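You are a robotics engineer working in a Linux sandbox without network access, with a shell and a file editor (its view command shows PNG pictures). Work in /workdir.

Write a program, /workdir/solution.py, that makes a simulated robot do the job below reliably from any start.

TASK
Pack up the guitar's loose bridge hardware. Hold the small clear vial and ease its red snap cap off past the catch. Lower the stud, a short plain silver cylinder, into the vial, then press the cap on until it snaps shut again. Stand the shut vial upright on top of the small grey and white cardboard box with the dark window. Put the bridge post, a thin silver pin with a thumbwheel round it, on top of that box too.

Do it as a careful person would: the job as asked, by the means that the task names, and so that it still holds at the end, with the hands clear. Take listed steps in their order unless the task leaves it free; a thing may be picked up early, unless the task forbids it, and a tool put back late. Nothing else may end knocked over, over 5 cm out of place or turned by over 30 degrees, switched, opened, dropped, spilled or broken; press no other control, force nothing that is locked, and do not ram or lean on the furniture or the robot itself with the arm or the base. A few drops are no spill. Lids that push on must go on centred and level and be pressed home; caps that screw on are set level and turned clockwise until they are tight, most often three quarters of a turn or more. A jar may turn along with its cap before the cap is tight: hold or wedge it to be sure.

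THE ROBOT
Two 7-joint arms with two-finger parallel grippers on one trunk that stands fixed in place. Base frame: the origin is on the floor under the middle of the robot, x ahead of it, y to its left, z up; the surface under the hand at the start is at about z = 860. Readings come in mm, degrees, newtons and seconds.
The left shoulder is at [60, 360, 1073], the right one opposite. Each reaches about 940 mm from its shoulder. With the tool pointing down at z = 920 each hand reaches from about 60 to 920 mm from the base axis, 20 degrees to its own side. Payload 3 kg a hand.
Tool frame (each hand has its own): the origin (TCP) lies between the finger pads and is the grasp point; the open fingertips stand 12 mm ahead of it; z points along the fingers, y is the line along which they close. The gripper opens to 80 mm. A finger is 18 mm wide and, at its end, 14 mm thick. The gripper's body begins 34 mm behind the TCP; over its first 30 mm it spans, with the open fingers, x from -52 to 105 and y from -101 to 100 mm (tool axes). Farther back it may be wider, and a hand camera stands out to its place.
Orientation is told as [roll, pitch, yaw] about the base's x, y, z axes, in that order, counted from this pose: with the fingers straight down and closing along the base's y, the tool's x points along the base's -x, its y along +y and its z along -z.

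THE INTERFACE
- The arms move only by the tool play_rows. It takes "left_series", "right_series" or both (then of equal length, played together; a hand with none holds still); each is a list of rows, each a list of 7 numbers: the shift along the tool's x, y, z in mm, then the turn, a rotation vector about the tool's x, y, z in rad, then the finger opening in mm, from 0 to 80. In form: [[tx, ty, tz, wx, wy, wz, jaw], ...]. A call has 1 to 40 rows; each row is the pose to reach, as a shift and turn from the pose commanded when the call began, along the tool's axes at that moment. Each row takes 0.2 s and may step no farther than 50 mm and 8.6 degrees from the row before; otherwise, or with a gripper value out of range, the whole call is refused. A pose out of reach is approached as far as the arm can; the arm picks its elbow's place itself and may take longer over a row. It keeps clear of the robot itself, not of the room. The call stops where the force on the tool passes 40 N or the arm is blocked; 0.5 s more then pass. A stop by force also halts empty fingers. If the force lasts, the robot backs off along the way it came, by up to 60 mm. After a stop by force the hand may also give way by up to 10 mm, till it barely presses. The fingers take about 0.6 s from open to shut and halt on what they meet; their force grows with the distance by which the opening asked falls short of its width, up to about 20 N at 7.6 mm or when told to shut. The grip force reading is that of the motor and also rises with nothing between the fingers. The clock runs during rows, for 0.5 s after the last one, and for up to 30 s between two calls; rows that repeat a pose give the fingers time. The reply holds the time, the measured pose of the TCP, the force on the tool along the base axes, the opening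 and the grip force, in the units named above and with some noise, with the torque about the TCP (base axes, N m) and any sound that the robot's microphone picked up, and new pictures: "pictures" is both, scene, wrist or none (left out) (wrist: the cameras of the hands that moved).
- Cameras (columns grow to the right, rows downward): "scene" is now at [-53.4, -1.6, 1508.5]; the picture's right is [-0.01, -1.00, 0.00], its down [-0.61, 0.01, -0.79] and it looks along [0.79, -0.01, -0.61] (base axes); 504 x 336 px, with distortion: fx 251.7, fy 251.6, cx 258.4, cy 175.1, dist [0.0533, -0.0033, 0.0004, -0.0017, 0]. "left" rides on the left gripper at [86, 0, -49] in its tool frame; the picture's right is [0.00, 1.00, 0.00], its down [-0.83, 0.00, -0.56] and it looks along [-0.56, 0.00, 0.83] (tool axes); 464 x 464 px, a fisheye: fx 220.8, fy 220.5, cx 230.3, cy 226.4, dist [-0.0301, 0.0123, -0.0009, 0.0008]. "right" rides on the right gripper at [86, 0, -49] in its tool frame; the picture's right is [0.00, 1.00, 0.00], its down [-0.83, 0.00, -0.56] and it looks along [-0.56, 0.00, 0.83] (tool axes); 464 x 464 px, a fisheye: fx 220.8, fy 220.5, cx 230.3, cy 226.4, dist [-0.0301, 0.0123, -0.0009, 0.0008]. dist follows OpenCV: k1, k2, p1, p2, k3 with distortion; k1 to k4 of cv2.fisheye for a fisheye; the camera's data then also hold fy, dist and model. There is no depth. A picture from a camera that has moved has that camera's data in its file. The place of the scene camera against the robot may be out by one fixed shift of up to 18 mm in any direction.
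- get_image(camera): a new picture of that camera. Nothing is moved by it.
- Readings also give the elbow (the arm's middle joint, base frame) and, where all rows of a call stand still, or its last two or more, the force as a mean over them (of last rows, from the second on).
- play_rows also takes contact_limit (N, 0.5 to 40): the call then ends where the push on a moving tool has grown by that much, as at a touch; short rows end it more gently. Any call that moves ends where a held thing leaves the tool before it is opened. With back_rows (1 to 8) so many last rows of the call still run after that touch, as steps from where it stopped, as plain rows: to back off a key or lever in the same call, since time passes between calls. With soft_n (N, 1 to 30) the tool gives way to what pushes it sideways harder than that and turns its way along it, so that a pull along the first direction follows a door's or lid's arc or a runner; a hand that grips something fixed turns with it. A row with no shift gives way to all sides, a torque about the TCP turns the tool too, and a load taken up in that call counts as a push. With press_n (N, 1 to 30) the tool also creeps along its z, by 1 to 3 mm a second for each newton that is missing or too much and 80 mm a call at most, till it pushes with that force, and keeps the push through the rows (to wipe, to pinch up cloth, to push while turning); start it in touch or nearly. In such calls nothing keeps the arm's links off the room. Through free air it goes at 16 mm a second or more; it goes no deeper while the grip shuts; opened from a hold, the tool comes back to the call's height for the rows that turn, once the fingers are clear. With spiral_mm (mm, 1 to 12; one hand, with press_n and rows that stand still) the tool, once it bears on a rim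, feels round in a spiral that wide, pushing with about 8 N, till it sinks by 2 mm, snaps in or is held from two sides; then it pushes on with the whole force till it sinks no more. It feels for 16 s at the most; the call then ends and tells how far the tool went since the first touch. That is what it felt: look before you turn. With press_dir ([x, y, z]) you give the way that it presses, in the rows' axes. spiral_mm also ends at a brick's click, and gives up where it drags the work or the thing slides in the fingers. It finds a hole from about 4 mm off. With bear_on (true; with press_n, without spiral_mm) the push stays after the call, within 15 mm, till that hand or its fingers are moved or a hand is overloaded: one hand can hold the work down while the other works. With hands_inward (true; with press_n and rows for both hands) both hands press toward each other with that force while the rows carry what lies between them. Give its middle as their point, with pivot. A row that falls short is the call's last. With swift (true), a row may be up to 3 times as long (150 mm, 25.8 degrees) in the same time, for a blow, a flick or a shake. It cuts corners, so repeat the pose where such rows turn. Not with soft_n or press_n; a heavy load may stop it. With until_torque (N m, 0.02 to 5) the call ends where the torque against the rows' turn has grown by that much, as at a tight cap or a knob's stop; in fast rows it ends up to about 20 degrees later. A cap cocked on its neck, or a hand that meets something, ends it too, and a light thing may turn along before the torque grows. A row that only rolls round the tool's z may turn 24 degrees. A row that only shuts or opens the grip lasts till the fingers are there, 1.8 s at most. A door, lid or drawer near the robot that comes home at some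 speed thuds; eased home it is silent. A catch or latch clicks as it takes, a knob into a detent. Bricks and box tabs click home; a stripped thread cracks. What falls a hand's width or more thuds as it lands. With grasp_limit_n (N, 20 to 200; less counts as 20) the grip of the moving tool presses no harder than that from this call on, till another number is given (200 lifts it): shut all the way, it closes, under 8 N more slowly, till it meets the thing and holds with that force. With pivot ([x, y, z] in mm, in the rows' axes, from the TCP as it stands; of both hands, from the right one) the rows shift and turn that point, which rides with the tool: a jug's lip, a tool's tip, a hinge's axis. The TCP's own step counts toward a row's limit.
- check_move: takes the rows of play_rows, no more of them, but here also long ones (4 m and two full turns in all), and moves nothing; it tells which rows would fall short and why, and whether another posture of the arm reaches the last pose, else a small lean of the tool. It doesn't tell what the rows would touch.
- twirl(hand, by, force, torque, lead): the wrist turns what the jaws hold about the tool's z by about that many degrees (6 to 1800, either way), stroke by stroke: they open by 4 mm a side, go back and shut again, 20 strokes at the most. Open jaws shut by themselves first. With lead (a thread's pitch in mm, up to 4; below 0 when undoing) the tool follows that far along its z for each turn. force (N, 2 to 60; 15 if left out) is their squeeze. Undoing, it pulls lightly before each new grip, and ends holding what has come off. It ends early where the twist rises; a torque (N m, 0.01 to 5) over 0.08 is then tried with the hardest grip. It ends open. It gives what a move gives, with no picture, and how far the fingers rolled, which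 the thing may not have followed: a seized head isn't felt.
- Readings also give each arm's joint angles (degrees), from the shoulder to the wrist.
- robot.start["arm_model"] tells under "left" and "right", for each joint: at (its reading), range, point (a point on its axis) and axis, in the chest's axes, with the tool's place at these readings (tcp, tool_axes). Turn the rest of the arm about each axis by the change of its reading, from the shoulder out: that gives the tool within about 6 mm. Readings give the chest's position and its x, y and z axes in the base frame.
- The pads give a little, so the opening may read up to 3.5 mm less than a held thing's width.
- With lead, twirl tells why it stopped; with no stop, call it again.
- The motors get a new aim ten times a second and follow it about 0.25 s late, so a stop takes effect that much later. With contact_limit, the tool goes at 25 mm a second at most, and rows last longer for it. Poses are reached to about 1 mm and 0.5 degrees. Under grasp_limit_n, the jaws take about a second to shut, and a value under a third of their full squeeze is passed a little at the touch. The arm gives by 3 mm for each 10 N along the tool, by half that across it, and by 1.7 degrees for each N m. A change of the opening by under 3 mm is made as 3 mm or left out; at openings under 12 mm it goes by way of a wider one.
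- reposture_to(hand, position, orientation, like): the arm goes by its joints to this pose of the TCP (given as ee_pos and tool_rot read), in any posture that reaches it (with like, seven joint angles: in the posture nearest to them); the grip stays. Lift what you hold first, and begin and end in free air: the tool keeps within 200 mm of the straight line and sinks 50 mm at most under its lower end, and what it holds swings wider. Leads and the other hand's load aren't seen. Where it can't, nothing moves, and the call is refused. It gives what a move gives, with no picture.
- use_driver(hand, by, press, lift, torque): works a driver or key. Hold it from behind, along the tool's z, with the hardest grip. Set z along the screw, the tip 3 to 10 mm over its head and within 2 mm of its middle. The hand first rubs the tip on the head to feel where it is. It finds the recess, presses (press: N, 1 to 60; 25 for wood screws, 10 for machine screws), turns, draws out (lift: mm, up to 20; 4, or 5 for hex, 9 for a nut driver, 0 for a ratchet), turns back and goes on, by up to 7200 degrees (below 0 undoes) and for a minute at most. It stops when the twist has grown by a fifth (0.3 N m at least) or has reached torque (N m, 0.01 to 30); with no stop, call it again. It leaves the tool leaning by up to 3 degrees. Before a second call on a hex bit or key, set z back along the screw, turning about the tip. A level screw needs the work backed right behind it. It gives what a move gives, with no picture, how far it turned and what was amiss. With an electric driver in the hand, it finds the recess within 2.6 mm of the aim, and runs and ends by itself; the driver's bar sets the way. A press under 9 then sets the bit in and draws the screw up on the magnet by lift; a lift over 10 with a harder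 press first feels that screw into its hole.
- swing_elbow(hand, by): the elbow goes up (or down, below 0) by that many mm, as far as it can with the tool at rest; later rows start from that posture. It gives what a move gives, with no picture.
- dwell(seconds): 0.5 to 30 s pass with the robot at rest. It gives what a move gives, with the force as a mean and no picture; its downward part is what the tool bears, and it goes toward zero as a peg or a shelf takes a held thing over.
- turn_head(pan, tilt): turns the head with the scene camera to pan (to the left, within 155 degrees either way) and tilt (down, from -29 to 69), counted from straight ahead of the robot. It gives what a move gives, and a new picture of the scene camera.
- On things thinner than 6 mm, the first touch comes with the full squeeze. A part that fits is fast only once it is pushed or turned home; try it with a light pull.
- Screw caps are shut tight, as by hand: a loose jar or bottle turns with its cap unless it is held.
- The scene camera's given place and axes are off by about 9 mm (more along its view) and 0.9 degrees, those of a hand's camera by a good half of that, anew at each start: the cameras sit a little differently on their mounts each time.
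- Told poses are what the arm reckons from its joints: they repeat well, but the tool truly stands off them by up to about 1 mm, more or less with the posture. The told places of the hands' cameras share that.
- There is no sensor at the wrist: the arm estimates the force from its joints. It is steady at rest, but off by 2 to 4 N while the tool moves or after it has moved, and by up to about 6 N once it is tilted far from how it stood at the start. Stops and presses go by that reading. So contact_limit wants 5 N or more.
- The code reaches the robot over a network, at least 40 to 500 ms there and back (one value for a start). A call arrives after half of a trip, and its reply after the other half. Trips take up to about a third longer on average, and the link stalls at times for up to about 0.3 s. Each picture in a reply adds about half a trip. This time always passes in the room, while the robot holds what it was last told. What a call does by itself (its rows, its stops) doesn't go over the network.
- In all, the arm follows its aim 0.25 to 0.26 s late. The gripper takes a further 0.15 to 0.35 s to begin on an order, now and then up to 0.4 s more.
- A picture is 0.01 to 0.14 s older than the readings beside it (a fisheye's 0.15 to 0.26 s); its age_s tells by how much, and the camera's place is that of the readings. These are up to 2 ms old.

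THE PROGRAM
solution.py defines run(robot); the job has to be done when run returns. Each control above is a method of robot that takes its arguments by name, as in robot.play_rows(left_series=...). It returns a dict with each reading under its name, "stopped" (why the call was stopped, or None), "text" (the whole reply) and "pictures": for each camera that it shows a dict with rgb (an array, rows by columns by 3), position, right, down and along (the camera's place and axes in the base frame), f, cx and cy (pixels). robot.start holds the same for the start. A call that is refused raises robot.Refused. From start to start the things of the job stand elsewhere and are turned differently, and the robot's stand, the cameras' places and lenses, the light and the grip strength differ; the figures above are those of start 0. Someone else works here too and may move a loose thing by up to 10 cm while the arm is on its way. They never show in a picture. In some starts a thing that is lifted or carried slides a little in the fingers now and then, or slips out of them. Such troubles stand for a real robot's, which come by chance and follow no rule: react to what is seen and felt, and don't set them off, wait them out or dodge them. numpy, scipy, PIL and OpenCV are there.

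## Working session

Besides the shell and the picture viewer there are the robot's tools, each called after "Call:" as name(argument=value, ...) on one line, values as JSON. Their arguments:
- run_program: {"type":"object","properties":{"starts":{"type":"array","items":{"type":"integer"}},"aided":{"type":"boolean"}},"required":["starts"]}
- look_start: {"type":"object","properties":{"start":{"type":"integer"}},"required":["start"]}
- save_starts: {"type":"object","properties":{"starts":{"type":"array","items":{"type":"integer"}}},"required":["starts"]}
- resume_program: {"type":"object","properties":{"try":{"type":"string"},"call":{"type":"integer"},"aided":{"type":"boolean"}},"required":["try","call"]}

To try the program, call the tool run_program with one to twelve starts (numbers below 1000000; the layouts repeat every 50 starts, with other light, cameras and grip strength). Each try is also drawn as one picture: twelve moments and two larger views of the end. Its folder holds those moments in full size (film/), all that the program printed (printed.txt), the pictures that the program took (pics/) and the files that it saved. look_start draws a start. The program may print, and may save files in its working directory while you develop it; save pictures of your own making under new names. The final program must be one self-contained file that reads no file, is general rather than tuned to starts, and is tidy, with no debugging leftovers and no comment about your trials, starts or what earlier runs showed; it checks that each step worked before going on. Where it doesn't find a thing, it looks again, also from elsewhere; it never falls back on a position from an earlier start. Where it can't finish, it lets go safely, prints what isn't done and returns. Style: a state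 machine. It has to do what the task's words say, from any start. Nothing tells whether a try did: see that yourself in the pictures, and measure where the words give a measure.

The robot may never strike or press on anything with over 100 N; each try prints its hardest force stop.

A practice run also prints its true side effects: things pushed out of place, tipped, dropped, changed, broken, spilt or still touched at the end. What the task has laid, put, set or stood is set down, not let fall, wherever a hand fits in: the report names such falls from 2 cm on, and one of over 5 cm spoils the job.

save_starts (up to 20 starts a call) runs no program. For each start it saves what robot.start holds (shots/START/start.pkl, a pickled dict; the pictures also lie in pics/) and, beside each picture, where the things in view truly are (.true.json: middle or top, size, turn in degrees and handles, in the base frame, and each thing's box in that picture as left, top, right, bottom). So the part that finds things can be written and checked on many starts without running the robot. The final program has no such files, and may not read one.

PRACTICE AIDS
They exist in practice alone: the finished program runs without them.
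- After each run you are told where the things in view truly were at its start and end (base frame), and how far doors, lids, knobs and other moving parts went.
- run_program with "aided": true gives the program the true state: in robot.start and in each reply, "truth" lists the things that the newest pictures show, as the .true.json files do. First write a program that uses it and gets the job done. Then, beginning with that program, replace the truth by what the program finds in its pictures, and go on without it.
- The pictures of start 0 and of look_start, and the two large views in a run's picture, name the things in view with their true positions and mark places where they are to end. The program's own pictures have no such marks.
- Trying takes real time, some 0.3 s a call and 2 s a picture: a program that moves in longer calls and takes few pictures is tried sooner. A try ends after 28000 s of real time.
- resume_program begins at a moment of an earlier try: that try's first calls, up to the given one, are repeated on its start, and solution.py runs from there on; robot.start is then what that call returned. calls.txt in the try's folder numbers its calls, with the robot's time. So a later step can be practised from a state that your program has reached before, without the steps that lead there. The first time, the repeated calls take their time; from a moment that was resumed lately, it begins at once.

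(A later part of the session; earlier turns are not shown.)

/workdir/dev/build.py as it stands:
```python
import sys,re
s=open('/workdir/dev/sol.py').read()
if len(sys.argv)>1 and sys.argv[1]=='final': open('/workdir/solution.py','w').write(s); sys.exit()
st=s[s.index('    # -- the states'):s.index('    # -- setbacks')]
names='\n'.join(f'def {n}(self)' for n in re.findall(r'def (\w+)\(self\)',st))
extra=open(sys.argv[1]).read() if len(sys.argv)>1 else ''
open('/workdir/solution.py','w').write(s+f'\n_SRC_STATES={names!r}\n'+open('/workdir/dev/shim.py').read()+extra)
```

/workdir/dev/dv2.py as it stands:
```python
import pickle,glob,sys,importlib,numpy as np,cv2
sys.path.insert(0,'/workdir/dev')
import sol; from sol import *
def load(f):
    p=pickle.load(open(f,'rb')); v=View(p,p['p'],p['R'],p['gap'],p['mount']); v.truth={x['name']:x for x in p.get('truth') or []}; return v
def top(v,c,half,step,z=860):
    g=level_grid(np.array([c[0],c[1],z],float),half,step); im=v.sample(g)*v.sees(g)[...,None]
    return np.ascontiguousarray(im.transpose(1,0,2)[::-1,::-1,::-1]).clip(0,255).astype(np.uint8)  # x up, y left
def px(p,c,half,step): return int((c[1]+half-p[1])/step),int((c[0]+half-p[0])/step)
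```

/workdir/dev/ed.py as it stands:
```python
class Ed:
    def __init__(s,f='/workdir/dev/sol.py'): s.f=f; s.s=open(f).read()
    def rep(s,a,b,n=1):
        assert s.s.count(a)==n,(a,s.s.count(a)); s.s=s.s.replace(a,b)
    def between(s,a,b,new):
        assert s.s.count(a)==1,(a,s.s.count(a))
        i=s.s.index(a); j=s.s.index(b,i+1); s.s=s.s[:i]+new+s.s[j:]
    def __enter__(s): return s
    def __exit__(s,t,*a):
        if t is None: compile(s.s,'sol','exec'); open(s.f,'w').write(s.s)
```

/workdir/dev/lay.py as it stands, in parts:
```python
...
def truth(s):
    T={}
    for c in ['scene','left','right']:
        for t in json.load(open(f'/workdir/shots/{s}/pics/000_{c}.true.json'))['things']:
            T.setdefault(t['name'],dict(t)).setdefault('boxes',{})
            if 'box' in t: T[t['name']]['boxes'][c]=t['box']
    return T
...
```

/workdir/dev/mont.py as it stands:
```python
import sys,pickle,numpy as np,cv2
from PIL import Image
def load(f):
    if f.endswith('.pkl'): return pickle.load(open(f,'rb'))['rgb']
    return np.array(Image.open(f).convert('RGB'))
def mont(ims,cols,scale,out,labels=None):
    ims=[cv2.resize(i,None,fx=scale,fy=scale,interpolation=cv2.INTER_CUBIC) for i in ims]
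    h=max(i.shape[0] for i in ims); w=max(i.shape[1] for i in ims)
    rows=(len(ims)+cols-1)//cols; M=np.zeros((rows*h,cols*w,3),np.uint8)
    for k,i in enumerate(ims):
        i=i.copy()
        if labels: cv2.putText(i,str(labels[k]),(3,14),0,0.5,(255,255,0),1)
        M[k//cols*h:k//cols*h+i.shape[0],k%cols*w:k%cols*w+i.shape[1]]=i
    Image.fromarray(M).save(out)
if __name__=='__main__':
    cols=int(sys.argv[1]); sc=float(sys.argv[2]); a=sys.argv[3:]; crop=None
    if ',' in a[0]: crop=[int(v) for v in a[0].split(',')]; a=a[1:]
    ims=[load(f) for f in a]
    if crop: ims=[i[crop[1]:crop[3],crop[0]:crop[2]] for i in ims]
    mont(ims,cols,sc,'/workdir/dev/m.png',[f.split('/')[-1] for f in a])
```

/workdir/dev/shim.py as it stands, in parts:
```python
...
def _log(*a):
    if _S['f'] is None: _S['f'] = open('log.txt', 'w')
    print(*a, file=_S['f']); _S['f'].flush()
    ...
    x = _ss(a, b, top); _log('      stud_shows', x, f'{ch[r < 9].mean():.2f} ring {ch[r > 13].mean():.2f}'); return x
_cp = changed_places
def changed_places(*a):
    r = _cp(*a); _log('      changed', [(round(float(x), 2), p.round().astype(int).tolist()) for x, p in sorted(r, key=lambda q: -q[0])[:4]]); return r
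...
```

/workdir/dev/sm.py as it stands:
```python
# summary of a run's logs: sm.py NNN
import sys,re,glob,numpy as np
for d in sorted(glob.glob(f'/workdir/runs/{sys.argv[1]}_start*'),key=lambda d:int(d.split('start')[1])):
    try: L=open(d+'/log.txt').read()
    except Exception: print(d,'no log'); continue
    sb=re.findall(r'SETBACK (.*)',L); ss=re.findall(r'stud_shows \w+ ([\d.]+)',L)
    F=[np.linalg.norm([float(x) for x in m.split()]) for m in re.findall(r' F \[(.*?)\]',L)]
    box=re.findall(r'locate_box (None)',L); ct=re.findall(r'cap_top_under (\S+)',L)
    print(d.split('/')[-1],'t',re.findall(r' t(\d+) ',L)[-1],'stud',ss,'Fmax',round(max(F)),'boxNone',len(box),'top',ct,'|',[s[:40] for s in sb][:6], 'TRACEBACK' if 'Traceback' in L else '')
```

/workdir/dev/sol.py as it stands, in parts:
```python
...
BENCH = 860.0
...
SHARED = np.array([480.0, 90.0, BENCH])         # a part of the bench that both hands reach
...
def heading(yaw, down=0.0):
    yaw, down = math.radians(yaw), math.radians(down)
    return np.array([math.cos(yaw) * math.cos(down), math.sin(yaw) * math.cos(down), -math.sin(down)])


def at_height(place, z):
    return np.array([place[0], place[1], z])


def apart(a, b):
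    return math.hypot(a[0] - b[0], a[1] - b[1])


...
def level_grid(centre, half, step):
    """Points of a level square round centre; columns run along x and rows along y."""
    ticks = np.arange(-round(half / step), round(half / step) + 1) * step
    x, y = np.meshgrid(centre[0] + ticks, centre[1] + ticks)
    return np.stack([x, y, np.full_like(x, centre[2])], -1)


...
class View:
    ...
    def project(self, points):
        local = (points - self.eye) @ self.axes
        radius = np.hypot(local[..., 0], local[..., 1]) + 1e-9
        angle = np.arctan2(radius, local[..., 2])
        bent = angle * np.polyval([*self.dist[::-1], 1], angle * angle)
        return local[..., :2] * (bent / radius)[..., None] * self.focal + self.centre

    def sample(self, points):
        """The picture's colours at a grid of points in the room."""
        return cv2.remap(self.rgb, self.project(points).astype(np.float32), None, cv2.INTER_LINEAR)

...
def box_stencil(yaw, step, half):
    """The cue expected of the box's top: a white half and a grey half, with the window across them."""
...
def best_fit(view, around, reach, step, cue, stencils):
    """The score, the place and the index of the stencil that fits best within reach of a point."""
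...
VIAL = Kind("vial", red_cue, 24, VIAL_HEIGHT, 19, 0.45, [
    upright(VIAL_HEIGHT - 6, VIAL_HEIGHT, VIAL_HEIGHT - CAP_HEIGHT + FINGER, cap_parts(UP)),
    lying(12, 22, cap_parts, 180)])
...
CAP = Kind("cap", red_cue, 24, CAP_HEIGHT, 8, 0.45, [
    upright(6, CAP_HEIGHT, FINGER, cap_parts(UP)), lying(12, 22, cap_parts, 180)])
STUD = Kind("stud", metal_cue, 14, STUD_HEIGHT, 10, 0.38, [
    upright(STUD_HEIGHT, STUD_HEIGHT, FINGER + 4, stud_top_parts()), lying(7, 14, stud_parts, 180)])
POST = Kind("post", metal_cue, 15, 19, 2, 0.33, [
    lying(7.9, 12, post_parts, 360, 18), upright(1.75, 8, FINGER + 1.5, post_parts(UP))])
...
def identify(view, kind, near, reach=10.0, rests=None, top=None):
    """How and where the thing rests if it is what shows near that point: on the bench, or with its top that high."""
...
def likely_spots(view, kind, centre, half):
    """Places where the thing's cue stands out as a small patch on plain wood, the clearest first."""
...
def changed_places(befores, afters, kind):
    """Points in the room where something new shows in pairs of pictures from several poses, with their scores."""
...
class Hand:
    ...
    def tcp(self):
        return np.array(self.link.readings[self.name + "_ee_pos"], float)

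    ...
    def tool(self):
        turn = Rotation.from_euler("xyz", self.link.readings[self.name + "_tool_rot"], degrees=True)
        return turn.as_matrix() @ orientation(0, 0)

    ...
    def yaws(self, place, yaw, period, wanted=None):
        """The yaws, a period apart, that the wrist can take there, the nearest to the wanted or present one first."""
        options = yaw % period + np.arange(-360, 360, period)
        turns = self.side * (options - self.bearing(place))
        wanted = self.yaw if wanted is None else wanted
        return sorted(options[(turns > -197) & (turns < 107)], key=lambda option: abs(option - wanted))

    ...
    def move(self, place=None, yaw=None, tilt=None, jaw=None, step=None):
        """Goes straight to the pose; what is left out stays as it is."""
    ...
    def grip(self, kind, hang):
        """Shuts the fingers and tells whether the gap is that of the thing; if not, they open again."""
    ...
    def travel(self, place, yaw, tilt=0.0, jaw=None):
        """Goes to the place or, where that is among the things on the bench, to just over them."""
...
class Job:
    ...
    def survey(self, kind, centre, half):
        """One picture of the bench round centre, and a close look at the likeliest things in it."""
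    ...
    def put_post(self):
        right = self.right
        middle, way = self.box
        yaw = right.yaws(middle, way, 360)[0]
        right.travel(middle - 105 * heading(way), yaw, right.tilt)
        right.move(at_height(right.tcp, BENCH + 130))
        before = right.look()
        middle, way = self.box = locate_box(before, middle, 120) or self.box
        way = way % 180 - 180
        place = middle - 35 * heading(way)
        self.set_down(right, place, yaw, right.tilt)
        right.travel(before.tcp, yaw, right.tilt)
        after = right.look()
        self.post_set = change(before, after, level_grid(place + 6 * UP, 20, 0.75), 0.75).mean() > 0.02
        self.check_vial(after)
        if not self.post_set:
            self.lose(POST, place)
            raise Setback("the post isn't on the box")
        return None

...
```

```bash
cd /workdir/dev; cat > feat3.py <<'E'
import pickle,numpy as np
R=pickle.load(open('feat.pkl','rb'))
f=lambda r:f"{r[0][:-4]:34s} {r[1]} h{r[3]} {r[4][:2]} cl {r[5]:.2f} sc {r[6]:.2f} dk {r[7]:.2f} ct {r[8]:.2f} rd {r[9]:.2f} at {r[10]:.0f},{r[11]:.0f} cos {r[12]:.2f} near {r[13]:.0f}"
least={'post':.33,'stud':.38}
print('false passing close'); seen=set()
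for r in R:
    k=(r[0].split('/')[0],round(r[10]/15),round(r[11]/15))
    if not r[2] and r[3]<125 and min(r[6],r[5]+r[6]-.55)>least[r[1]]-0.04 and k not in seen: seen.add(k); print(f(r))
print('true weak')
for r in R:
    if r[2] and (r[9]<0.33 or min(r[6],r[5]+r[6]-.55)<least[r[1]]-0.03): print(f(r))
E
python3 feat3.py
```

```text
false passing close
010_start0/25_take_stud            stud h98 ly cl 0.47 sc 0.43 dk 1.16 ct 1.19 rd 1.08 at 735,-463 cos 1.00 near 44
014_start4/51_take_stud            stud h98 ly cl 0.32 sc 0.59 dk 2.14 ct 2.51 rd 2.27 at 638,-118 cos 0.98 near 66
014_start4/55_take_stud            stud h98 ly cl 0.44 sc 0.45 dk 0.43 ct 0.25 rd 0.52 at 678,-32 cos 0.93 near 19
017_start14/35_take_stud           stud h104 up cl 0.48 sc 0.43 dk 0.01 ct 0.50 rd 0.01 at 661,88 cos 0.78 near 36
017_start14/45_take_stud           stud h108 up cl 0.37 sc 0.52 dk 2.38 ct 2.65 rd 2.32 at 645,-64 cos 0.83 near 60
017_start15/34_take_stud           stud h109 ly cl 0.36 sc 0.55 dk 2.18 ct 1.28 rd 2.04 at 553,-171 cos 0.66 near 74
017_start16/27_take_stud           stud h103 up cl 0.45 sc 0.45 dk 0.03 ct 0.77 rd 0.04 at 661,38 cos 0.77 near 35
018_start17/36_take_stud           stud h98 ly cl 0.68 sc 0.47 dk 0.75 ct 0.63 rd 0.73 at 461,173 cos 0.87 near 2
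018_start17/49_take_stud           stud h98 ly cl 0.62 sc 0.55 dk 1.10 ct 1.22 rd 0.96 at 457,178 cos 0.66 near 7
019_start21/161_take_post          post h98 ly cl 0.59 sc 0.31 dk 0.11 ct 0.52 rd 0.08 at 523,-11 cos 0.91 near 83
019_start21/163_take_post          post h98 ly cl 0.55 sc 0.30 dk 0.11 ct 0.48 rd 0.10 at 528,-0 cos 0.90 near 82
019_start21/175_take_post          post h98 ly cl 0.54 sc 0.33 dk 0.22 ct 0.65 rd 0.17 at 500,9 cos 0.93 near 81
019_start21/189_take_post          post h99 ly cl 0.57 sc 0.32 dk 0.26 ct 0.36 rd 0.28 at 512,12 cos 0.87 near 79
019_start21/199_take_post          post h97 ly cl 0.54 sc 0.34 dk 0.08 ct 0.62 rd 0.08 at 594,149 cos 0.96 near 31
019_start21/201_take_post          post h97 ly cl 0.54 sc 0.34 dk 0.14 ct 0.81 rd 0.12 at 509,172 cos 0.97 near 32
019_start21/201_take_post          post h97 ly cl 0.53 sc 0.45 dk 0.33 ct 0.37 rd 0.41 at 429,38 cos 0.76 near 79
019_start21/202_take_post          post h99 up cl 0.60 sc 0.38 dk 0.14 ct 0.60 rd 0.15 at 425,32 cos 0.99 near 86
019_start21/204_take_post          post h99 up cl 0.63 sc 0.36 dk 0.16 ct 0.52 rd 0.16 at 449,43 cos 1.00 near 87
022_start25/111_take_stud          stud h98 ly cl 0.53 sc 0.43 dk 1.16 ct 1.11 rd 1.05 at 735,-460 cos 0.99 near 43
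022_start26/109_take_stud          stud h98 ly cl 0.48 sc 0.45 dk 1.23 ct 1.26 rd 1.14 at 734,-511 cos 0.99 near 43
028_start355/32_take_post          post h98 up cl 0.50 sc 0.38 dk -0.01 ct 0.26 rd -0.03 at 474,541 cos 0.99 near 207
028_start559/58_take_stud          stud h102 ly cl 0.64 sc 0.59 dk 1.32 ct 1.87 rd 1.19 at 406,235 cos 0.65 near 6
true weak
012_start10/18_take_post           post h236 ly cl 0.35 sc 0.42 dk 0.60 ct 0.53 rd 0.44 at 593,443 cos 0.86 near 5
017_start14/55_take_stud           stud h108 up cl 0.36 sc 0.46 dk 0.72 ct 1.02 rd 0.69 at 675,-2 cos 0.99 near 2
017_start15/42_take_stud           stud h108 up cl 0.22 sc 0.49 dk 0.90 ct 1.88 rd 0.65 at 776,-169 cos 1.00 near 1
017_start16/39_take_stud           stud h98 up cl 0.41 sc 0.44 dk 1.01 ct 1.46 rd 0.72 at 779,-202 cos 0.99 near 4
017_start16/66_take_stud           stud h98 up cl 0.72 sc 0.66 dk 0.33 ct 0.42 rd 0.30 at 473,106 cos 0.98 near 2
017_start16/78_take_stud           stud h99 up cl 0.73 sc 0.66 dk 0.31 ct 0.42 rd 0.28 at 467,107 cos 0.98 near 2
017_start16/86_take_stud           stud h103 up cl 0.71 sc 0.65 dk 0.50 ct 0.62 rd 0.23 at 797,-200 cos 0.99 near 2
017_start16/94_take_stud           stud h103 up cl 0.35 sc 0.53 dk 0.96 ct 1.63 rd 0.64 at 762,-159 cos 0.99 near 1
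018_start17/33_take_stud           stud h97 ly cl 0.71 sc 0.47 dk 0.40 ct 1.42 rd 0.32 at 872,-276 cos 0.99 near 3
018_start18/33_take_stud           stud h99 ly cl 0.58 sc 0.47 dk 0.61 ct 1.50 rd 0.28 at 809,-114 cos 0.99 near 3
019_start20/202_take_post          post h98 ly cl 0.29 sc 0.33 dk 0.63 ct 1.26 rd 0.48 at 702,-138 cos 0.99 near 4
019_start20/212_take_post          post h99 ly cl 0.34 sc 0.33 dk 0.59 ct 1.15 rd 0.51 at 702,-138 cos 1.00 near 4
019_start20/222_take_post          post h98 ly cl 0.29 sc 0.35 dk 0.64 ct 1.24 rd 0.54 at 701,-138 cos 0.99 near 4
019_start21/149_take_post          post h98 up cl 0.37 sc 0.46 dk 0.72 ct 0.76 rd 0.73 at 718,-49 cos 0.99 near 2
019_start21/151_take_post          post h98 up cl 0.38 sc 0.38 dk 0.71 ct 0.43 rd 0.74 at 556,63 cos 0.99 near 2
019_start21/161_take_post          post h98 ly cl 0.30 sc 0.26 dk 0.13 ct 0.61 rd 0.11 at 548,57 cos 0.99 near 11
019_start21/175_take_post          post h98 up cl 0.27 sc 0.33 dk 0.67 ct 0.96 rd 0.64 at 570,54 cos 0.99 near 2
019_start21/185_take_post          post h97 up cl 0.28 sc 0.38 dk 0.81 ct 0.89 rd 0.78 at 572,54 cos 0.96 near 4
019_start21/189_take_post          post h99 ly cl 0.43 sc 0.39 dk 0.77 ct 1.51 rd 0.67 at 575,50 cos 0.99 near 8
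022_start25/33_take_stud           stud h98 ly cl 0.73 sc 0.34 dk 0.57 ct 0.87 rd 0.55 at 555,91 cos 0.99 near 4
022_start25/52_take_stud           stud h99 up cl 0.76 sc 0.67 dk 0.30 ct 0.31 rd 0.30 at 474,104 cos 0.98 near 1
022_start25/63_take_stud           stud h102 up cl 0.75 sc 0.70 dk 0.19 ct 0.49 rd 0.17 at 481,88 cos 0.99 near 1
022_start26/87_take_stud           stud h98 up cl 0.73 sc 0.69 dk 0.23 ct 0.42 rd 0.24 at 473,100 cos 0.98 near 1
022_start27/53_take_stud           stud h98 up cl 0.74 sc 0.67 dk 0.23 ct 0.44 rd 0.22 at 476,99 cos 0.99 near 1
026_start11/31_take_post           post h238 ly cl 0.61 sc 0.47 dk 0.31 ct 0.74 rd 0.27 at 547,404 cos 0.90 near 5
026_start25/34_take_stud           stud h102 up cl 0.75 sc 0.68 dk 0.27 ct 0.35 rd 0.29 at 541,143 cos 0.99 near 1
026_start28/42_take_post           post h237 ly cl 0.46 sc 0.39 dk 0.28 ct 0.50 rd 0.27 at 581,197 cos 0.89 near 10
028_start406/29_take_post          post h237 ly cl 0.45 sc 0.30 dk 0.54 ct 0.43 rd 0.46 at 430,399 cos 0.92 near 8
028_start559/73_take_stud          stud h98 up cl 0.74 sc 0.68 dk 0.32 ct 0.47 rd 0.27 at 463,113 cos 0.98 near 1
028_start610/29_take_post          post h237 ly cl 0.34 sc 0.38 dk 0.45 ct 0.36 rd 0.41 at 594,441 cos 0.81 near 7
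```

```bash
cd /workdir/runs; f() { sed -E 's/ +/ /g; s/ F \[.*gap/ gap/; s/J7.*cl/cl/; s/J7 [-0-9.]+//' | cut -c1-150; }; grep -B16 -A12 "SETBACK the stud is no" 028_start559/log.txt | f; echo ======; grep -B12 -A10 "SETBACK the stud is no" 028_start508/log.txt | f; echo =====; grep -B9 -A6 "SETBACK the stud missed" 028_start355/log.txt | f;  grep -B9 -A0 "SETBACK the stud missed" 028_start508/log.txt | f
```

```text
 #293 look 80_take_stud right 
 #294 t536 r n5 [ 365.4 73.6 1010.5] [ -0.2 -0.1 -125. ] gap 79.8  
 #295 look 81_take_stud right 
 #296 t538 r n5 [ 465.9 -18.6 1010.6] [ 0.2 -0.1 -140. ] gap 79.8  
 #297 look 82_take_stud right 
 #298 t540 r n5 [ 540.6 -137.1 1009.8] [ -0.3 0.2 -154.9] gap 79.8  
 #299 look 83_take_stud right 
 changed [(0.66, [500, 102, 878]), (0.38, [340, 306, 918]), (0.27, [340, -10, 903]), (0.25, [376, 6, 933])]
 #300 t550 r n7 [436.4 73.2 961.9] [ 0.2 0. -154.9] gap 79.8  
 #301 look 84_take_stud right 
 ident stud upright [501.3 101.4 876. ] 0.62 err [0.3 1.4] yaw 0 dyaw 9
 is_alone True
 #302 t553 r n6 [501.9 100.7 958.2] [ -0.1 -0.2 -125.6] gap 33.4  
 #303 t556 r n9 [501.4 100.9 913.2] [ -0.1 -0.2 -125.7] gap 33.4 cl 
 #304 look 85_take_stud right stud([464.0, 55.0, 868.0], -6.0, 0)
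 ident stud upright [509.3 94.4 876. ] 0.05 err [45.3 39.4] yaw 0 dyaw 6
SETBACK the stud is no longer where it was
STATE recover
 #305 t558 r n3 [501. 101.3 959. ] [ -0.1 -0.2 -125.7] gap 33.4  
STATE take_stud
 #306 t561 r n15 [ 749.9 -360.6 1008.7] [ 0. -0.1 179.9] gap 80.0  
 #307 look 86_take_stud right 
 #308 t564 r n5 [ 737.6 -227.8 1010.4] [ 0.1 0. -169.2] gap 80.0  
 #309 look 87_take_stud right 
 #310 t566 r n5 [ 698.7 -101.6 1010.6] [ -0.3 0.1 -157.6] gap 80.0  
 #311 look 88_take_stud right 
 #312 t568 r n5 [ 638.8 15.9 1009.9] [ 0.2 0. -147.1] gap 80.0  
 #313 look 89_take_stud right 
 #314 t571 r n5 [ 556.4 118.6 1009.4] [ -0.1 0.3 -136. ] gap 80.0  
======
 #107 look 31_take_stud right 
 #108 t177 r n5 [ 540.7 -135.5 1009.4] [ -0.2 0. -155.1] gap 80.0  
 #109 look 32_take_stud right 
 changed [(0.67, [576, 38, 878]), (0.38, [340, 302, 918]), (0.29, [340, 6, 908]), (0.28, [372, 2, 933])]
 #110 t189 r n5 [511.5 8.7 962.9] [ 0. 0.3 -155.1] gap 80.0  
 #111 look 33_take_stud right vial([530.0, 502.0, 1010.0], 156.0, 0)
 ident stud upright [575.2 37.9 876. ] 0.54 err [ 1.2 -0.1] yaw 0 dyaw -150
 is_alone True
 #112 t191 r n4 [575.2 37.5 957.1] [ 0.3 -0.4 -134.2] gap 32.9  
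 #113 t194 r n9 [575.5 37.9 914.2] [ 0.3 -0.3 -134.3] gap 32.9 cl 
 #114 look 34_take_stud right stud([573.0, 119.0, 868.0], 147.0, 0)
 ident stud upright [576.7 33.4 876. ] 0.05 err [ 3.7 -85.6] yaw 0 dyaw -147
SETBACK the stud is no longer where it was
STATE recover
 #115 t195 r n3 [575.5 37.4 958.8] [ 0.3 -0.3 -134.3] gap 32.9  
STATE take_stud
 #116 t199 r n12 [ 751. -360.1 1007.7] [ -0.3 -0.2 -179.9] gap 80.0  
 #117 look 35_take_stud right 
 #118 t201 r n5 [ 736.8 -227.5 1010.2] [ 0.2 0.1 -169. ] gap 80.0  
 #119 look 36_take_stud right 
 #120 t203 r n5 [ 700.2 -101.9 1009.7] [ 0.2 0. -158.1] gap 80.0  
 #121 look 37_take_stud right 
 #122 t206 r n5 [ 638.8 15.9 1010.6] [ -0.4 -0.2 -147. ] gap 80.0  
=====
 #86 t150 r n9 [ 570.1 45.6 1060.7] [-0.1 0.2 90. ] gap 13.3  
 #87 look 24_insert_stud left stud([570.0, 42.0, 1050.0], 147.0, 1)
 #88 t153 r n11 [ 529.8 169.7 1060.1] [-0.1 0.2 90. ] gap 13.3  
 #89 t154 r n2 [ 529.8 169.7 1060.1] [-0.1 0.2 90. ] gap 13.3  
 #90 t156 r n2 [ 529.7 170.4 1060. ] [ 0.4 0.1 90. ] gap 13.3  
 #91 t157 r n2 [ 529.5 170.6 1050.9] [ 0.4 0.1 90. ] gap 13.3 cl 
 #92 t160 r n14 [ 529.5 171.1 1043.3] [ 0.4 0.1 90. ] gap 13.3 cl stopped in row 13 (right hand): the force on the tool changed by as much as was aske
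 #93 t161 r n1 [ 529.6 170.9 1044.9] [ 0.4 0.1 90. ] gap 13.3  
 #94 t162 r n1 [ 529.8 170.9 1059.4] [ 0.4 0.4 90. ] gap 13.3  
SETBACK the stud missed the vial
STATE recover
STATE insert_stud
 #95 t164 r n2 [ 529.8 173.5 1059.1] [-0.2 0.1 90. ] gap 13.3  
 #96 t165 r n3 [ 530.2 173.6 1049.4] [-0.2 0.1 90. ] gap 13.3 cl 
 #97 t169 r n14 [ 529.8 173.3 1036.6] [-0.2 0. 90. ] gap 13.3 cl 
 #98 t170 r n3 [ 530.1 173.2 1036.4] [-0.2 0. 90. ] gap 22.0  
 #146 t250 r n22 [ 569.9 46.3 1060.7] [-0.4 -0.1 90.5] gap 13.0  
 #147 t256 l n25 [ 529.4 170. 1004.4] [ 7.8 -90. -98. ] gap 23.2  
 #148 look 46_insert_stud left vial([529.0, 173.0, 1008.0], 156.0, 0) stud([570.0, 45.0, 1047.0], 2.0, 0)
 #149 t259 r n11 [ 529.1 170.4 1060.9] [ 0.1 -0.1 90.6] gap 13.0  
 #150 t260 r n2 [ 530.1 171.2 1060.5] [ 0.1 -0.1 90.5] gap 13.0  
 #151 t262 r n3 [ 530.1 170.2 1049.8] [ 0.1 -0.1 90.5] gap 13.0 cl 
 #152 t264 r n13 [ 530.6 170.7 1046.5] [ 0.1 -0.1 90.5] gap 13.0 cl stopped in row 8 (right hand): the force on the tool changed by as much as was ask
 #153 t265 r n1 [ 530.4 170.8 1048.6] [ 0.1 -0.1 90.5] gap 13.0  
 #154 t266 r n1 [ 530.5 170.8 1063.4] [ 0.1 -0.1 90.5] gap 13.0  
SETBACK the stud missed the vial
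```

```bash
cd /workdir/dev; cat > feat4.py <<'E'
from dv2 import *
from multiprocessing import Pool
R=pickle.load(open('feat.pkl','rb'))
def work(r):
    v=load('../runs/'+r[0]); p=np.array([r[10],r[11],868.])
    if r[1]=='stud' and r[4]=='upright': p[2]=876
    a=identify(v,STUD,p,5); b=identify(v,POST,p,8)
    t=v.truth.get('tailpiece stud' if r[1]=='stud' else 'bridge post')
    return r[1],r[4],t['tilt'],a.rest.name,a.score,b.rest.name,b.score,r[0]
if __name__=='__main__':
    with Pool(2) as P: O=P.map(work,[r for r in R if r[2] and r[3]<125 and r[12]>0.93],4)
    for k in ('post','stud'):
        for rest in ('lying','upright'):
            A=np.array([(o[4],o[6],o[4]-o[6]) for o in O if o[0]==k and o[1]==rest])
            print(k,rest,len(A)); print(np.percentile(A,[0,5,25,50,75,95,100],axis=0).T.round(2))
E
python3 feat4.py
```

```text
post lying 115
[[ 0.25  0.27  0.29  0.32  0.34  0.38  0.43]
 [ 0.26  0.36  0.43  0.46  0.49  0.53  0.55]
 [-0.27 -0.22 -0.17 -0.14 -0.11 -0.01  0.12]]
post upright 16
[[0.38 0.42 0.52 0.74 0.79 0.8  0.82]
 [0.33 0.35 0.45 0.63 0.66 0.69 0.69]
 [0.03 0.06 0.1  0.12 0.13 0.15 0.15]]
stud lying 41
[[ 0.35  0.35  0.41  0.44  0.47  0.52  0.54]
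 [ 0.36  0.37  0.4   0.41  0.43  0.46  0.47]
 [-0.07 -0.05 -0.01  0.03  0.06  0.11  0.13]]
stud upright 109
[[ 0.44  0.5   0.59  0.62  0.63  0.69  0.72]
 [ 0.39  0.43  0.51  0.54  0.57  0.58  0.6 ]
 [-0.05  0.03  0.05  0.07  0.1   0.14  0.15]]
```

```bash
cd /workdir/dev; python3 - <<'E'
from ed import Ed
with Ed() as e:
    e.between('def likely_sightings(view','def changed_places(','''def shade(sighting):
    """How much darker than the ground round it the thing's darkest parts are; a stain has none to speak of."""
    grid = level_grid(sighting.place, sighting.kind.width / 2 + 15, 0.5)
    beyond = np.linalg.norm(grid - sighting.place, axis=-1) - sighting.kind.width / 2
    light = np.log(sighting.view.sample(grid).mean(-1) + 10)
    return np.median(light[beyond > 8]) - np.percentile(light[beyond < 2], 5)


def likely_sightings(view, kind, centre, half, decoys):
    """Sightings with their ranks, which tell how well they fit and how clearly they stand out; the best first."""
    ranked = []
    for clearness, spot in likely_spots(view, kind, centre, half)[:6]:
        sighting = identify(view, kind, spot)
        doubt = max(0.33 - shade(sighting), 0) + 0.15 * sum(apart(decoy, spot) < 15 for decoy in decoys)
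        ranked.append((clearness + sighting.score - doubt, sighting))
    return sorted(ranked, key=lambda pair: -pair[0])


''')
    e.rep('''likely_sightings(view, kind, centre, half)[:2]''','''likely_sightings(view, kind, centre, half, self.decoys)[:2]''')
    e.rep('''likely_sightings(view, kind, place, 120)''','''likely_sightings(view, kind, place, 120, self.decoys)''')
    e.rep('''        self.setbacks = 0       # how many there have been since then
''','''        self.decoys = []        # the places where a thing has seemed to be since then, but wasn't
        self.setbacks = 0       # how many there have been since then
''')
    e.rep('''        for centre in [home, home + [90, 90, 0], home - [0, 130, 0], SHARED + [60, 220, 0]]:
            sighting = sighting or self.survey(kind, centre, half)
        if not sighting:
''','''        for centre in [home, home + [-50, -130, 0], home + [-50, 130, 0], home + [90, 90, 0], SHARED + [60, 220, 0]]:
            sighting = sighting or self.survey(kind, centre, half)
        if not sighting:
            self.decoys = []
''')
    e.rep('''                if not hand.grip(sighting.kind, sighting.rest.grip):
                    break
                self.failed, self.setbacks = [], 0
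''','''                if not hand.grip(sighting.kind, sighting.rest.grip):
                    self.decoys += [sighting.place] * sighting.sure
                    break
                self.failed, self.decoys, self.setbacks = [], [], 0
''')
    e.rep('''                self.failed.pop()
''','''                self.failed.pop()
                self.decoys.append(sighting.place)
''')
E
grep -n "likely_sightings" *.py | grep -v sol_v | cut -c1-140
cat > feat5.py <<'E'
# ranks of the true thing and of the best false one, per view
from dv2 import *
from multiprocessing import Pool
R=pickle.load(open('feat.pkl','rb'))
def work(a):
    f,k=a; v=load('../runs/'+f); kind,name={'stud':(STUD,'tailpiece stud'),'post':(POST,'bridge post'),'vial':(VIAL,'red vial cap'),'cap':(CAP,'red vial cap')}[k]
    t=v.truth.get(name); c=np.array(t['centre']) if t else np.zeros(3); h=v.tcp[2]-860
    S=likely_sightings(v,kind,at_height(v.eye,860),120 if h<125 else 260,[])
    T=[(r,shade(s)) for r,s in S if apart(s.place,c)<14]; F=[(r,s.place) for r,s in S if apart(s.place,c)>=14]
    return f,k,h<125,T[0] if T else None,F[0] if F else None
if __name__=='__main__':
    A=sorted({(r[0],r[1]) for r in R if r[1]=='post' or r[2]})
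    for k in ('vial','cap'):
        A+=[(f[8:],k) for f in sorted(glob.glob(f'../runs/02[2678]*/*_take_{k}.pkl')) if abs(pickle.load(open(f,'rb'))['p'][2]-1010)>3]
    with Pool(2) as P: O=P.map(work,A,4)
    for k in ('post','stud','vial','cap'):
        for close in (True,False):
            T=np.array([o[3] for o in O if o[1]==k and o[2]==close and o[3]]); F=[o[4][0] for o in O if o[1]==k and o[2]==close and o[4]]
            if len(T): print(k,'close' if close else 'survey',len(T),'rank',np.percentile(T[:,0],[0,5,25,50]).round(2),'shade',np.percentile(T[:,1],[0,5,50]).round(2),'false',np.percentile(F or [0],[50,90,97,100]).round(2))
    print([(o[0][:-4],round(o[3][0],2),round(o[4][0],2)) for o in O if o[3] and o[4] and o[4][0]>o[3][0] and not o[0].startswith(('019','017'))])
E
python3 feat5.py
```

```text
job.py:78:        for guess in likely_sightings(view, kind, centre, half, 0.6)[:2]:
job.py:91:            found = [s for s in likely_sightings(view, kind, place, 120, kind.least + 0.5) if s.score > kind.least]
sol.py:377:def likely_sightings(view, kind, centre, half, decoys):
sol.py:794:        for rank, guess in likely_sightings(view, kind, centre, half, self.decoys)[:2]:
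sol.py:808:                     for rank, sighting in likely_sightings(view, kind, place, 120, self.decoys)
post close 133 rank [0.36 0.8  1.01 1.06] shade [0.13 0.42 0.53] false [0.57 0.78 0.83 0.96]
post survey 56 rank [0.73 0.79 1.01 1.07] shade [0.28 0.41 0.53] false [0.55 0.82 0.83 0.83]
stud close 150 rank [0.71 1.08 1.2  1.25] shade [0.19 0.33 0.63] false [0.6  0.85 1.18 1.23]
stud survey 68 rank [1.14 1.29 1.36 1.39] shade [0.35 0.59 0.79] false [0.68 0.91 0.92 0.94]
vial close 57 rank [1.05 1.35 1.43 1.45] shade [0.41 0.43 0.91] false [0. 0. 0. 0.]
vial survey 27 rank [0.96 1.34 1.42 1.45] shade [0.37 0.38 0.54] false [0. 0. 0. 0.]
cap close 52 rank [1.34 1.35 1.45 1.46] shade [0.43 0.48 0.86] false [0. 0. 0. 0.]
[('028_start559/71_take_stud', np.float32(1.18), np.float32(1.2))]
```

```bash
cd /workdir/runs; grep -B1 -A3 "locate_box None" 028_start{100,151,253}/log.txt | grep -E "look|locate" | cut -c1-150; cd ../dev; python3 - <<'E'
from dv2 import *
import sol,re
for f in sorted(glob.glob('../runs/028*/*_put_post.pkl')+glob.glob('../runs/028*/*_stand_vial.pkl')+glob.glob('../runs/028*/06_prepare.pkl')):
    v=load(f); t=v.truth.get('bridge box')
    if not t: continue
    c=np.array(t['centre']); c[2]=893; place=c+[5,5,0]; yaws=np.arange(0,360,6.); out=[]; reach=120
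    for step in (2.5,1.0):
        sc,place,i=best_fit(v,place,reach,step,print_cue,[box_stencil(y,step,75) for y in yaws]); y=yaws[i]; yaws=y+np.arange(-5,6); reach=6; out.append(round(float(sc),2))
    if '_start1' in f or '_start2' in f or '_start3' in f: print(f[8:],out,(place-c)[:2].round(1),y,v.tcp.round(),'tilt',round(float(np.degrees(np.arccos(-v.tool[2,2])))))
E
```

```text
028_start100/log.txt-  #184 look 38_put_post right  post([706.0, -161.0, 982.0], 109.0, 5)
028_start100/log.txt:      locate_box None
028_start151/log.txt-  #151 look 32_put_post right  post([757.0, -110.0, 982.0], 112.0, 5)
028_start151/log.txt:      locate_box None
028_start253/log.txt-  #151 look 32_put_post right  post([709.0, -173.0, 981.0], -68.0, 7)
028_start253/log.txt:      locate_box None
028_start100/06_prepare.pkl [0.74, 0.83] [1.  2.5] 292.0 [ 652. -261. 1079.] tilt 0
028_start100/27_stand_vial.pkl [0.77, 0.78] [ 0.  -2.5] 293.0 [ 792. -204. 1010.] tilt 0
028_start100/28_stand_vial.pkl [0.71, 0.69] [ 0.  -1.5] 293.0 [ 791. -209. 1031.] tilt 0
028_start100/38_put_post.pkl [0.42, 0.35] [-91.5 -83.5] 103.0 [ 708. -168.  990.] tilt 0
028_start100/39_put_post.pkl [0.6, 0.66] [-1.  0.] 292.0 [ 707. -168.  989.] tilt 0
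028_start151/06_prepare.pkl [0.76, 0.77] [1. 1.] 292.0 [ 651. -263. 1080.] tilt 0
028_start151/27_stand_vial.pkl [0.74, 0.8] [ 0. -1.] 292.0 [ 773. -147. 1010.] tilt 0
028_start151/28_stand_vial.pkl [0.68, 0.73] [0. 0.] 292.0 [ 771. -148. 1030.] tilt 0
028_start151/32_put_post.pkl [0.46, 0.43] [-1.  0.] 292.0 [ 759. -115.  990.] tilt 0
028_start151/33_put_post.pkl [0.64, 0.68] [ 0.  -0.5] 292.0 [ 759. -115.  990.] tilt 0
028_start202/06_prepare.pkl [0.77, 0.79] [3.5 2.5] 293.0 [ 651. -262. 1080.] tilt 1
028_start202/27_stand_vial.pkl [0.69, 0.74] [-1.  -0.5] 293.0 [ 793. -203. 1010.] tilt 0
028_start202/28_stand_vial.pkl [0.67, 0.71] [-1.  -1.5] 293.0 [ 790. -206. 1029.] tilt 0
028_start202/35_put_post.pkl [0.53, 0.52] [0.  1.5] 293.0 [ 706. -167.  990.] tilt 0
028_start202/36_put_post.pkl [0.69, 0.7] [0.  1.5] 293.0 [ 706. -166.  990.] tilt 0
028_start253/06_prepare.pkl [0.73, 0.82] [0. 1.] 293.0 [ 652. -262. 1080.] tilt 0
028_start253/27_stand_vial.pkl [0.77, 0.83] [0. 0.] 293.0 [ 790. -205. 1011.] tilt 0
028_start253/28_stand_vial.pkl [0.72, 0.74] [0. 0.] 293.0 [ 791. -207. 1030.] tilt 0
028_start253/32_put_post.pkl [0.44, 0.43] [0. 0.] 293.0 [ 706. -166.  990.] tilt 0
028_start253/33_put_post.pkl [0.66, 0.65] [ 0. -1.] 292.0 [ 706. -165.  991.] tilt 0
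028_start304/06_prepare.pkl [0.81, 0.78] [0. 4.] 293.0 [ 652. -261. 1080.] tilt 0
028_start304/27_stand_vial.pkl [0.76, 0.79] [ 1. -1.] 293.0 [ 790. -203. 1010.] tilt 0
028_start304/28_stand_vial.pkl [0.73, 0.68] [ 1. -1.] 293.0 [ 791. -208. 1030.] tilt 0
028_start304/32_put_post.pkl [0.45, 0.37] [-90.  -82.5] 102.0 [ 708. -167.  990.] tilt 0
028_start304/33_put_post.pkl [0.69, 0.63] [1.  1.5] 293.0 [ 708. -166.  990.] tilt 0
028_start355/06_prepare.pkl [0.71, 0.79] [1.5 1. ] 293.0 [ 651. -263. 1079.] tilt 0
028_start355/28_stand_vial.pkl [0.73, 0.78] [-1.5  0. ] 293.0 [ 804. -268. 1009.] tilt 0
028_start355/29_stand_vial.pkl [0.65, 0.67] [-1.  0.] 293.0 [ 802. -268. 1030.] tilt 0
```

```bash
cd /workdir/dev; python3 - <<'E'
from dv2 import *
from mont import mont
ims=[]
for a,b in (('028_start100/38','028_start100/39'),('028_start253/32','028_start253/33')):
    A,B=(load(f'../runs/{x}_put_post.pkl') for x in (a,b)); c=np.array(B.truth['bridge box']['centre']); p=c-35*heading(-68); p[2]=899
    for v in (A,B):
        im=v.rgb.astype(np.uint8).copy(); g=level_grid(p,20,20); q=v.project(g)[[0,0,2,2],[0,2,2,0]].astype(np.int32); cv2.polylines(im,[q],True,(0,255,0),1); ims.append(im[130:400,100:370])
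mont(ims,4,1.5,'m.png')
E
```

```text
(no output)
```

View /workdir/dev/m.png

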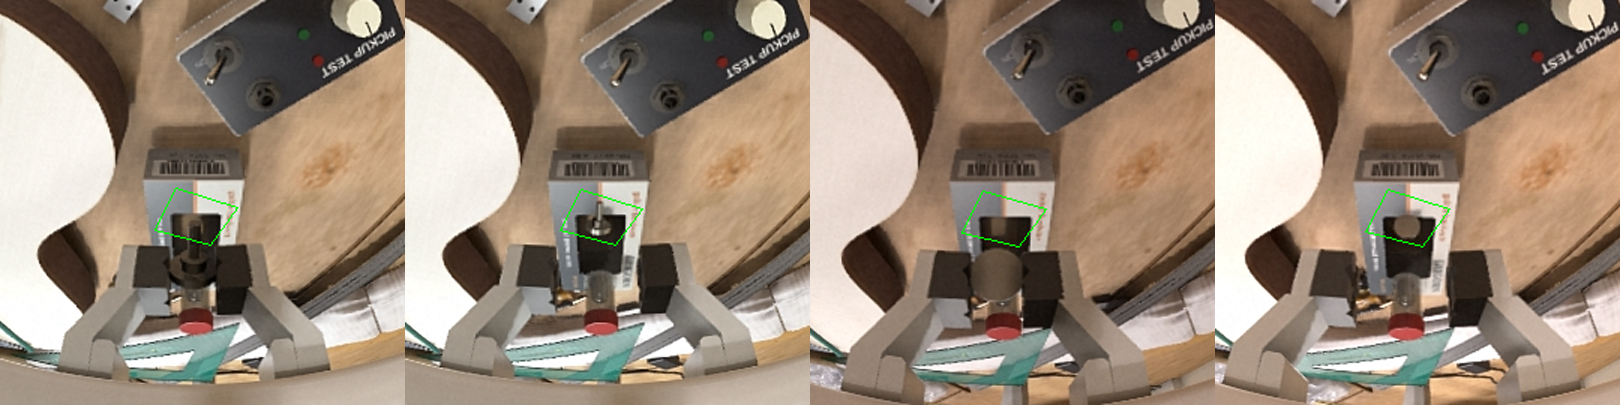

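```bash
cd /workdir/dev; python3 - <<'E'
from ed import Ed
with Ed() as e:
    e.rep('''        right.travel(middle - 105 * heading(way), yaw, right.tilt)
        right.move(at_height(right.tcp, BENCH + 130))
''','''        right.travel(at_height(middle - 40 * heading(way), BENCH + 150), yaw, right.tilt)
''')
    e.rep('''        right.travel(before.tcp, yaw, right.tilt)
''','''        right.travel(before.tcp, yaw, right.tilt, 60)
''')
with Ed('/workdir/dev/shim.py') as e:
    e.rep("_cp = changed_places\n","""_ch = change
def change(a, b, g, step):
    r = _ch(a, b, g, step)
    if step == 0.75: _log(f'      post_change {r.mean():.3f}')
    return r
_cp = changed_places
""")
with Ed('/workdir/dev/sm.py') as e:
    e.rep("'top',ct,","'post',re.findall(r'post_change (\\S+)',L),")
E
python3 build.py
```

```text
(no output)
```

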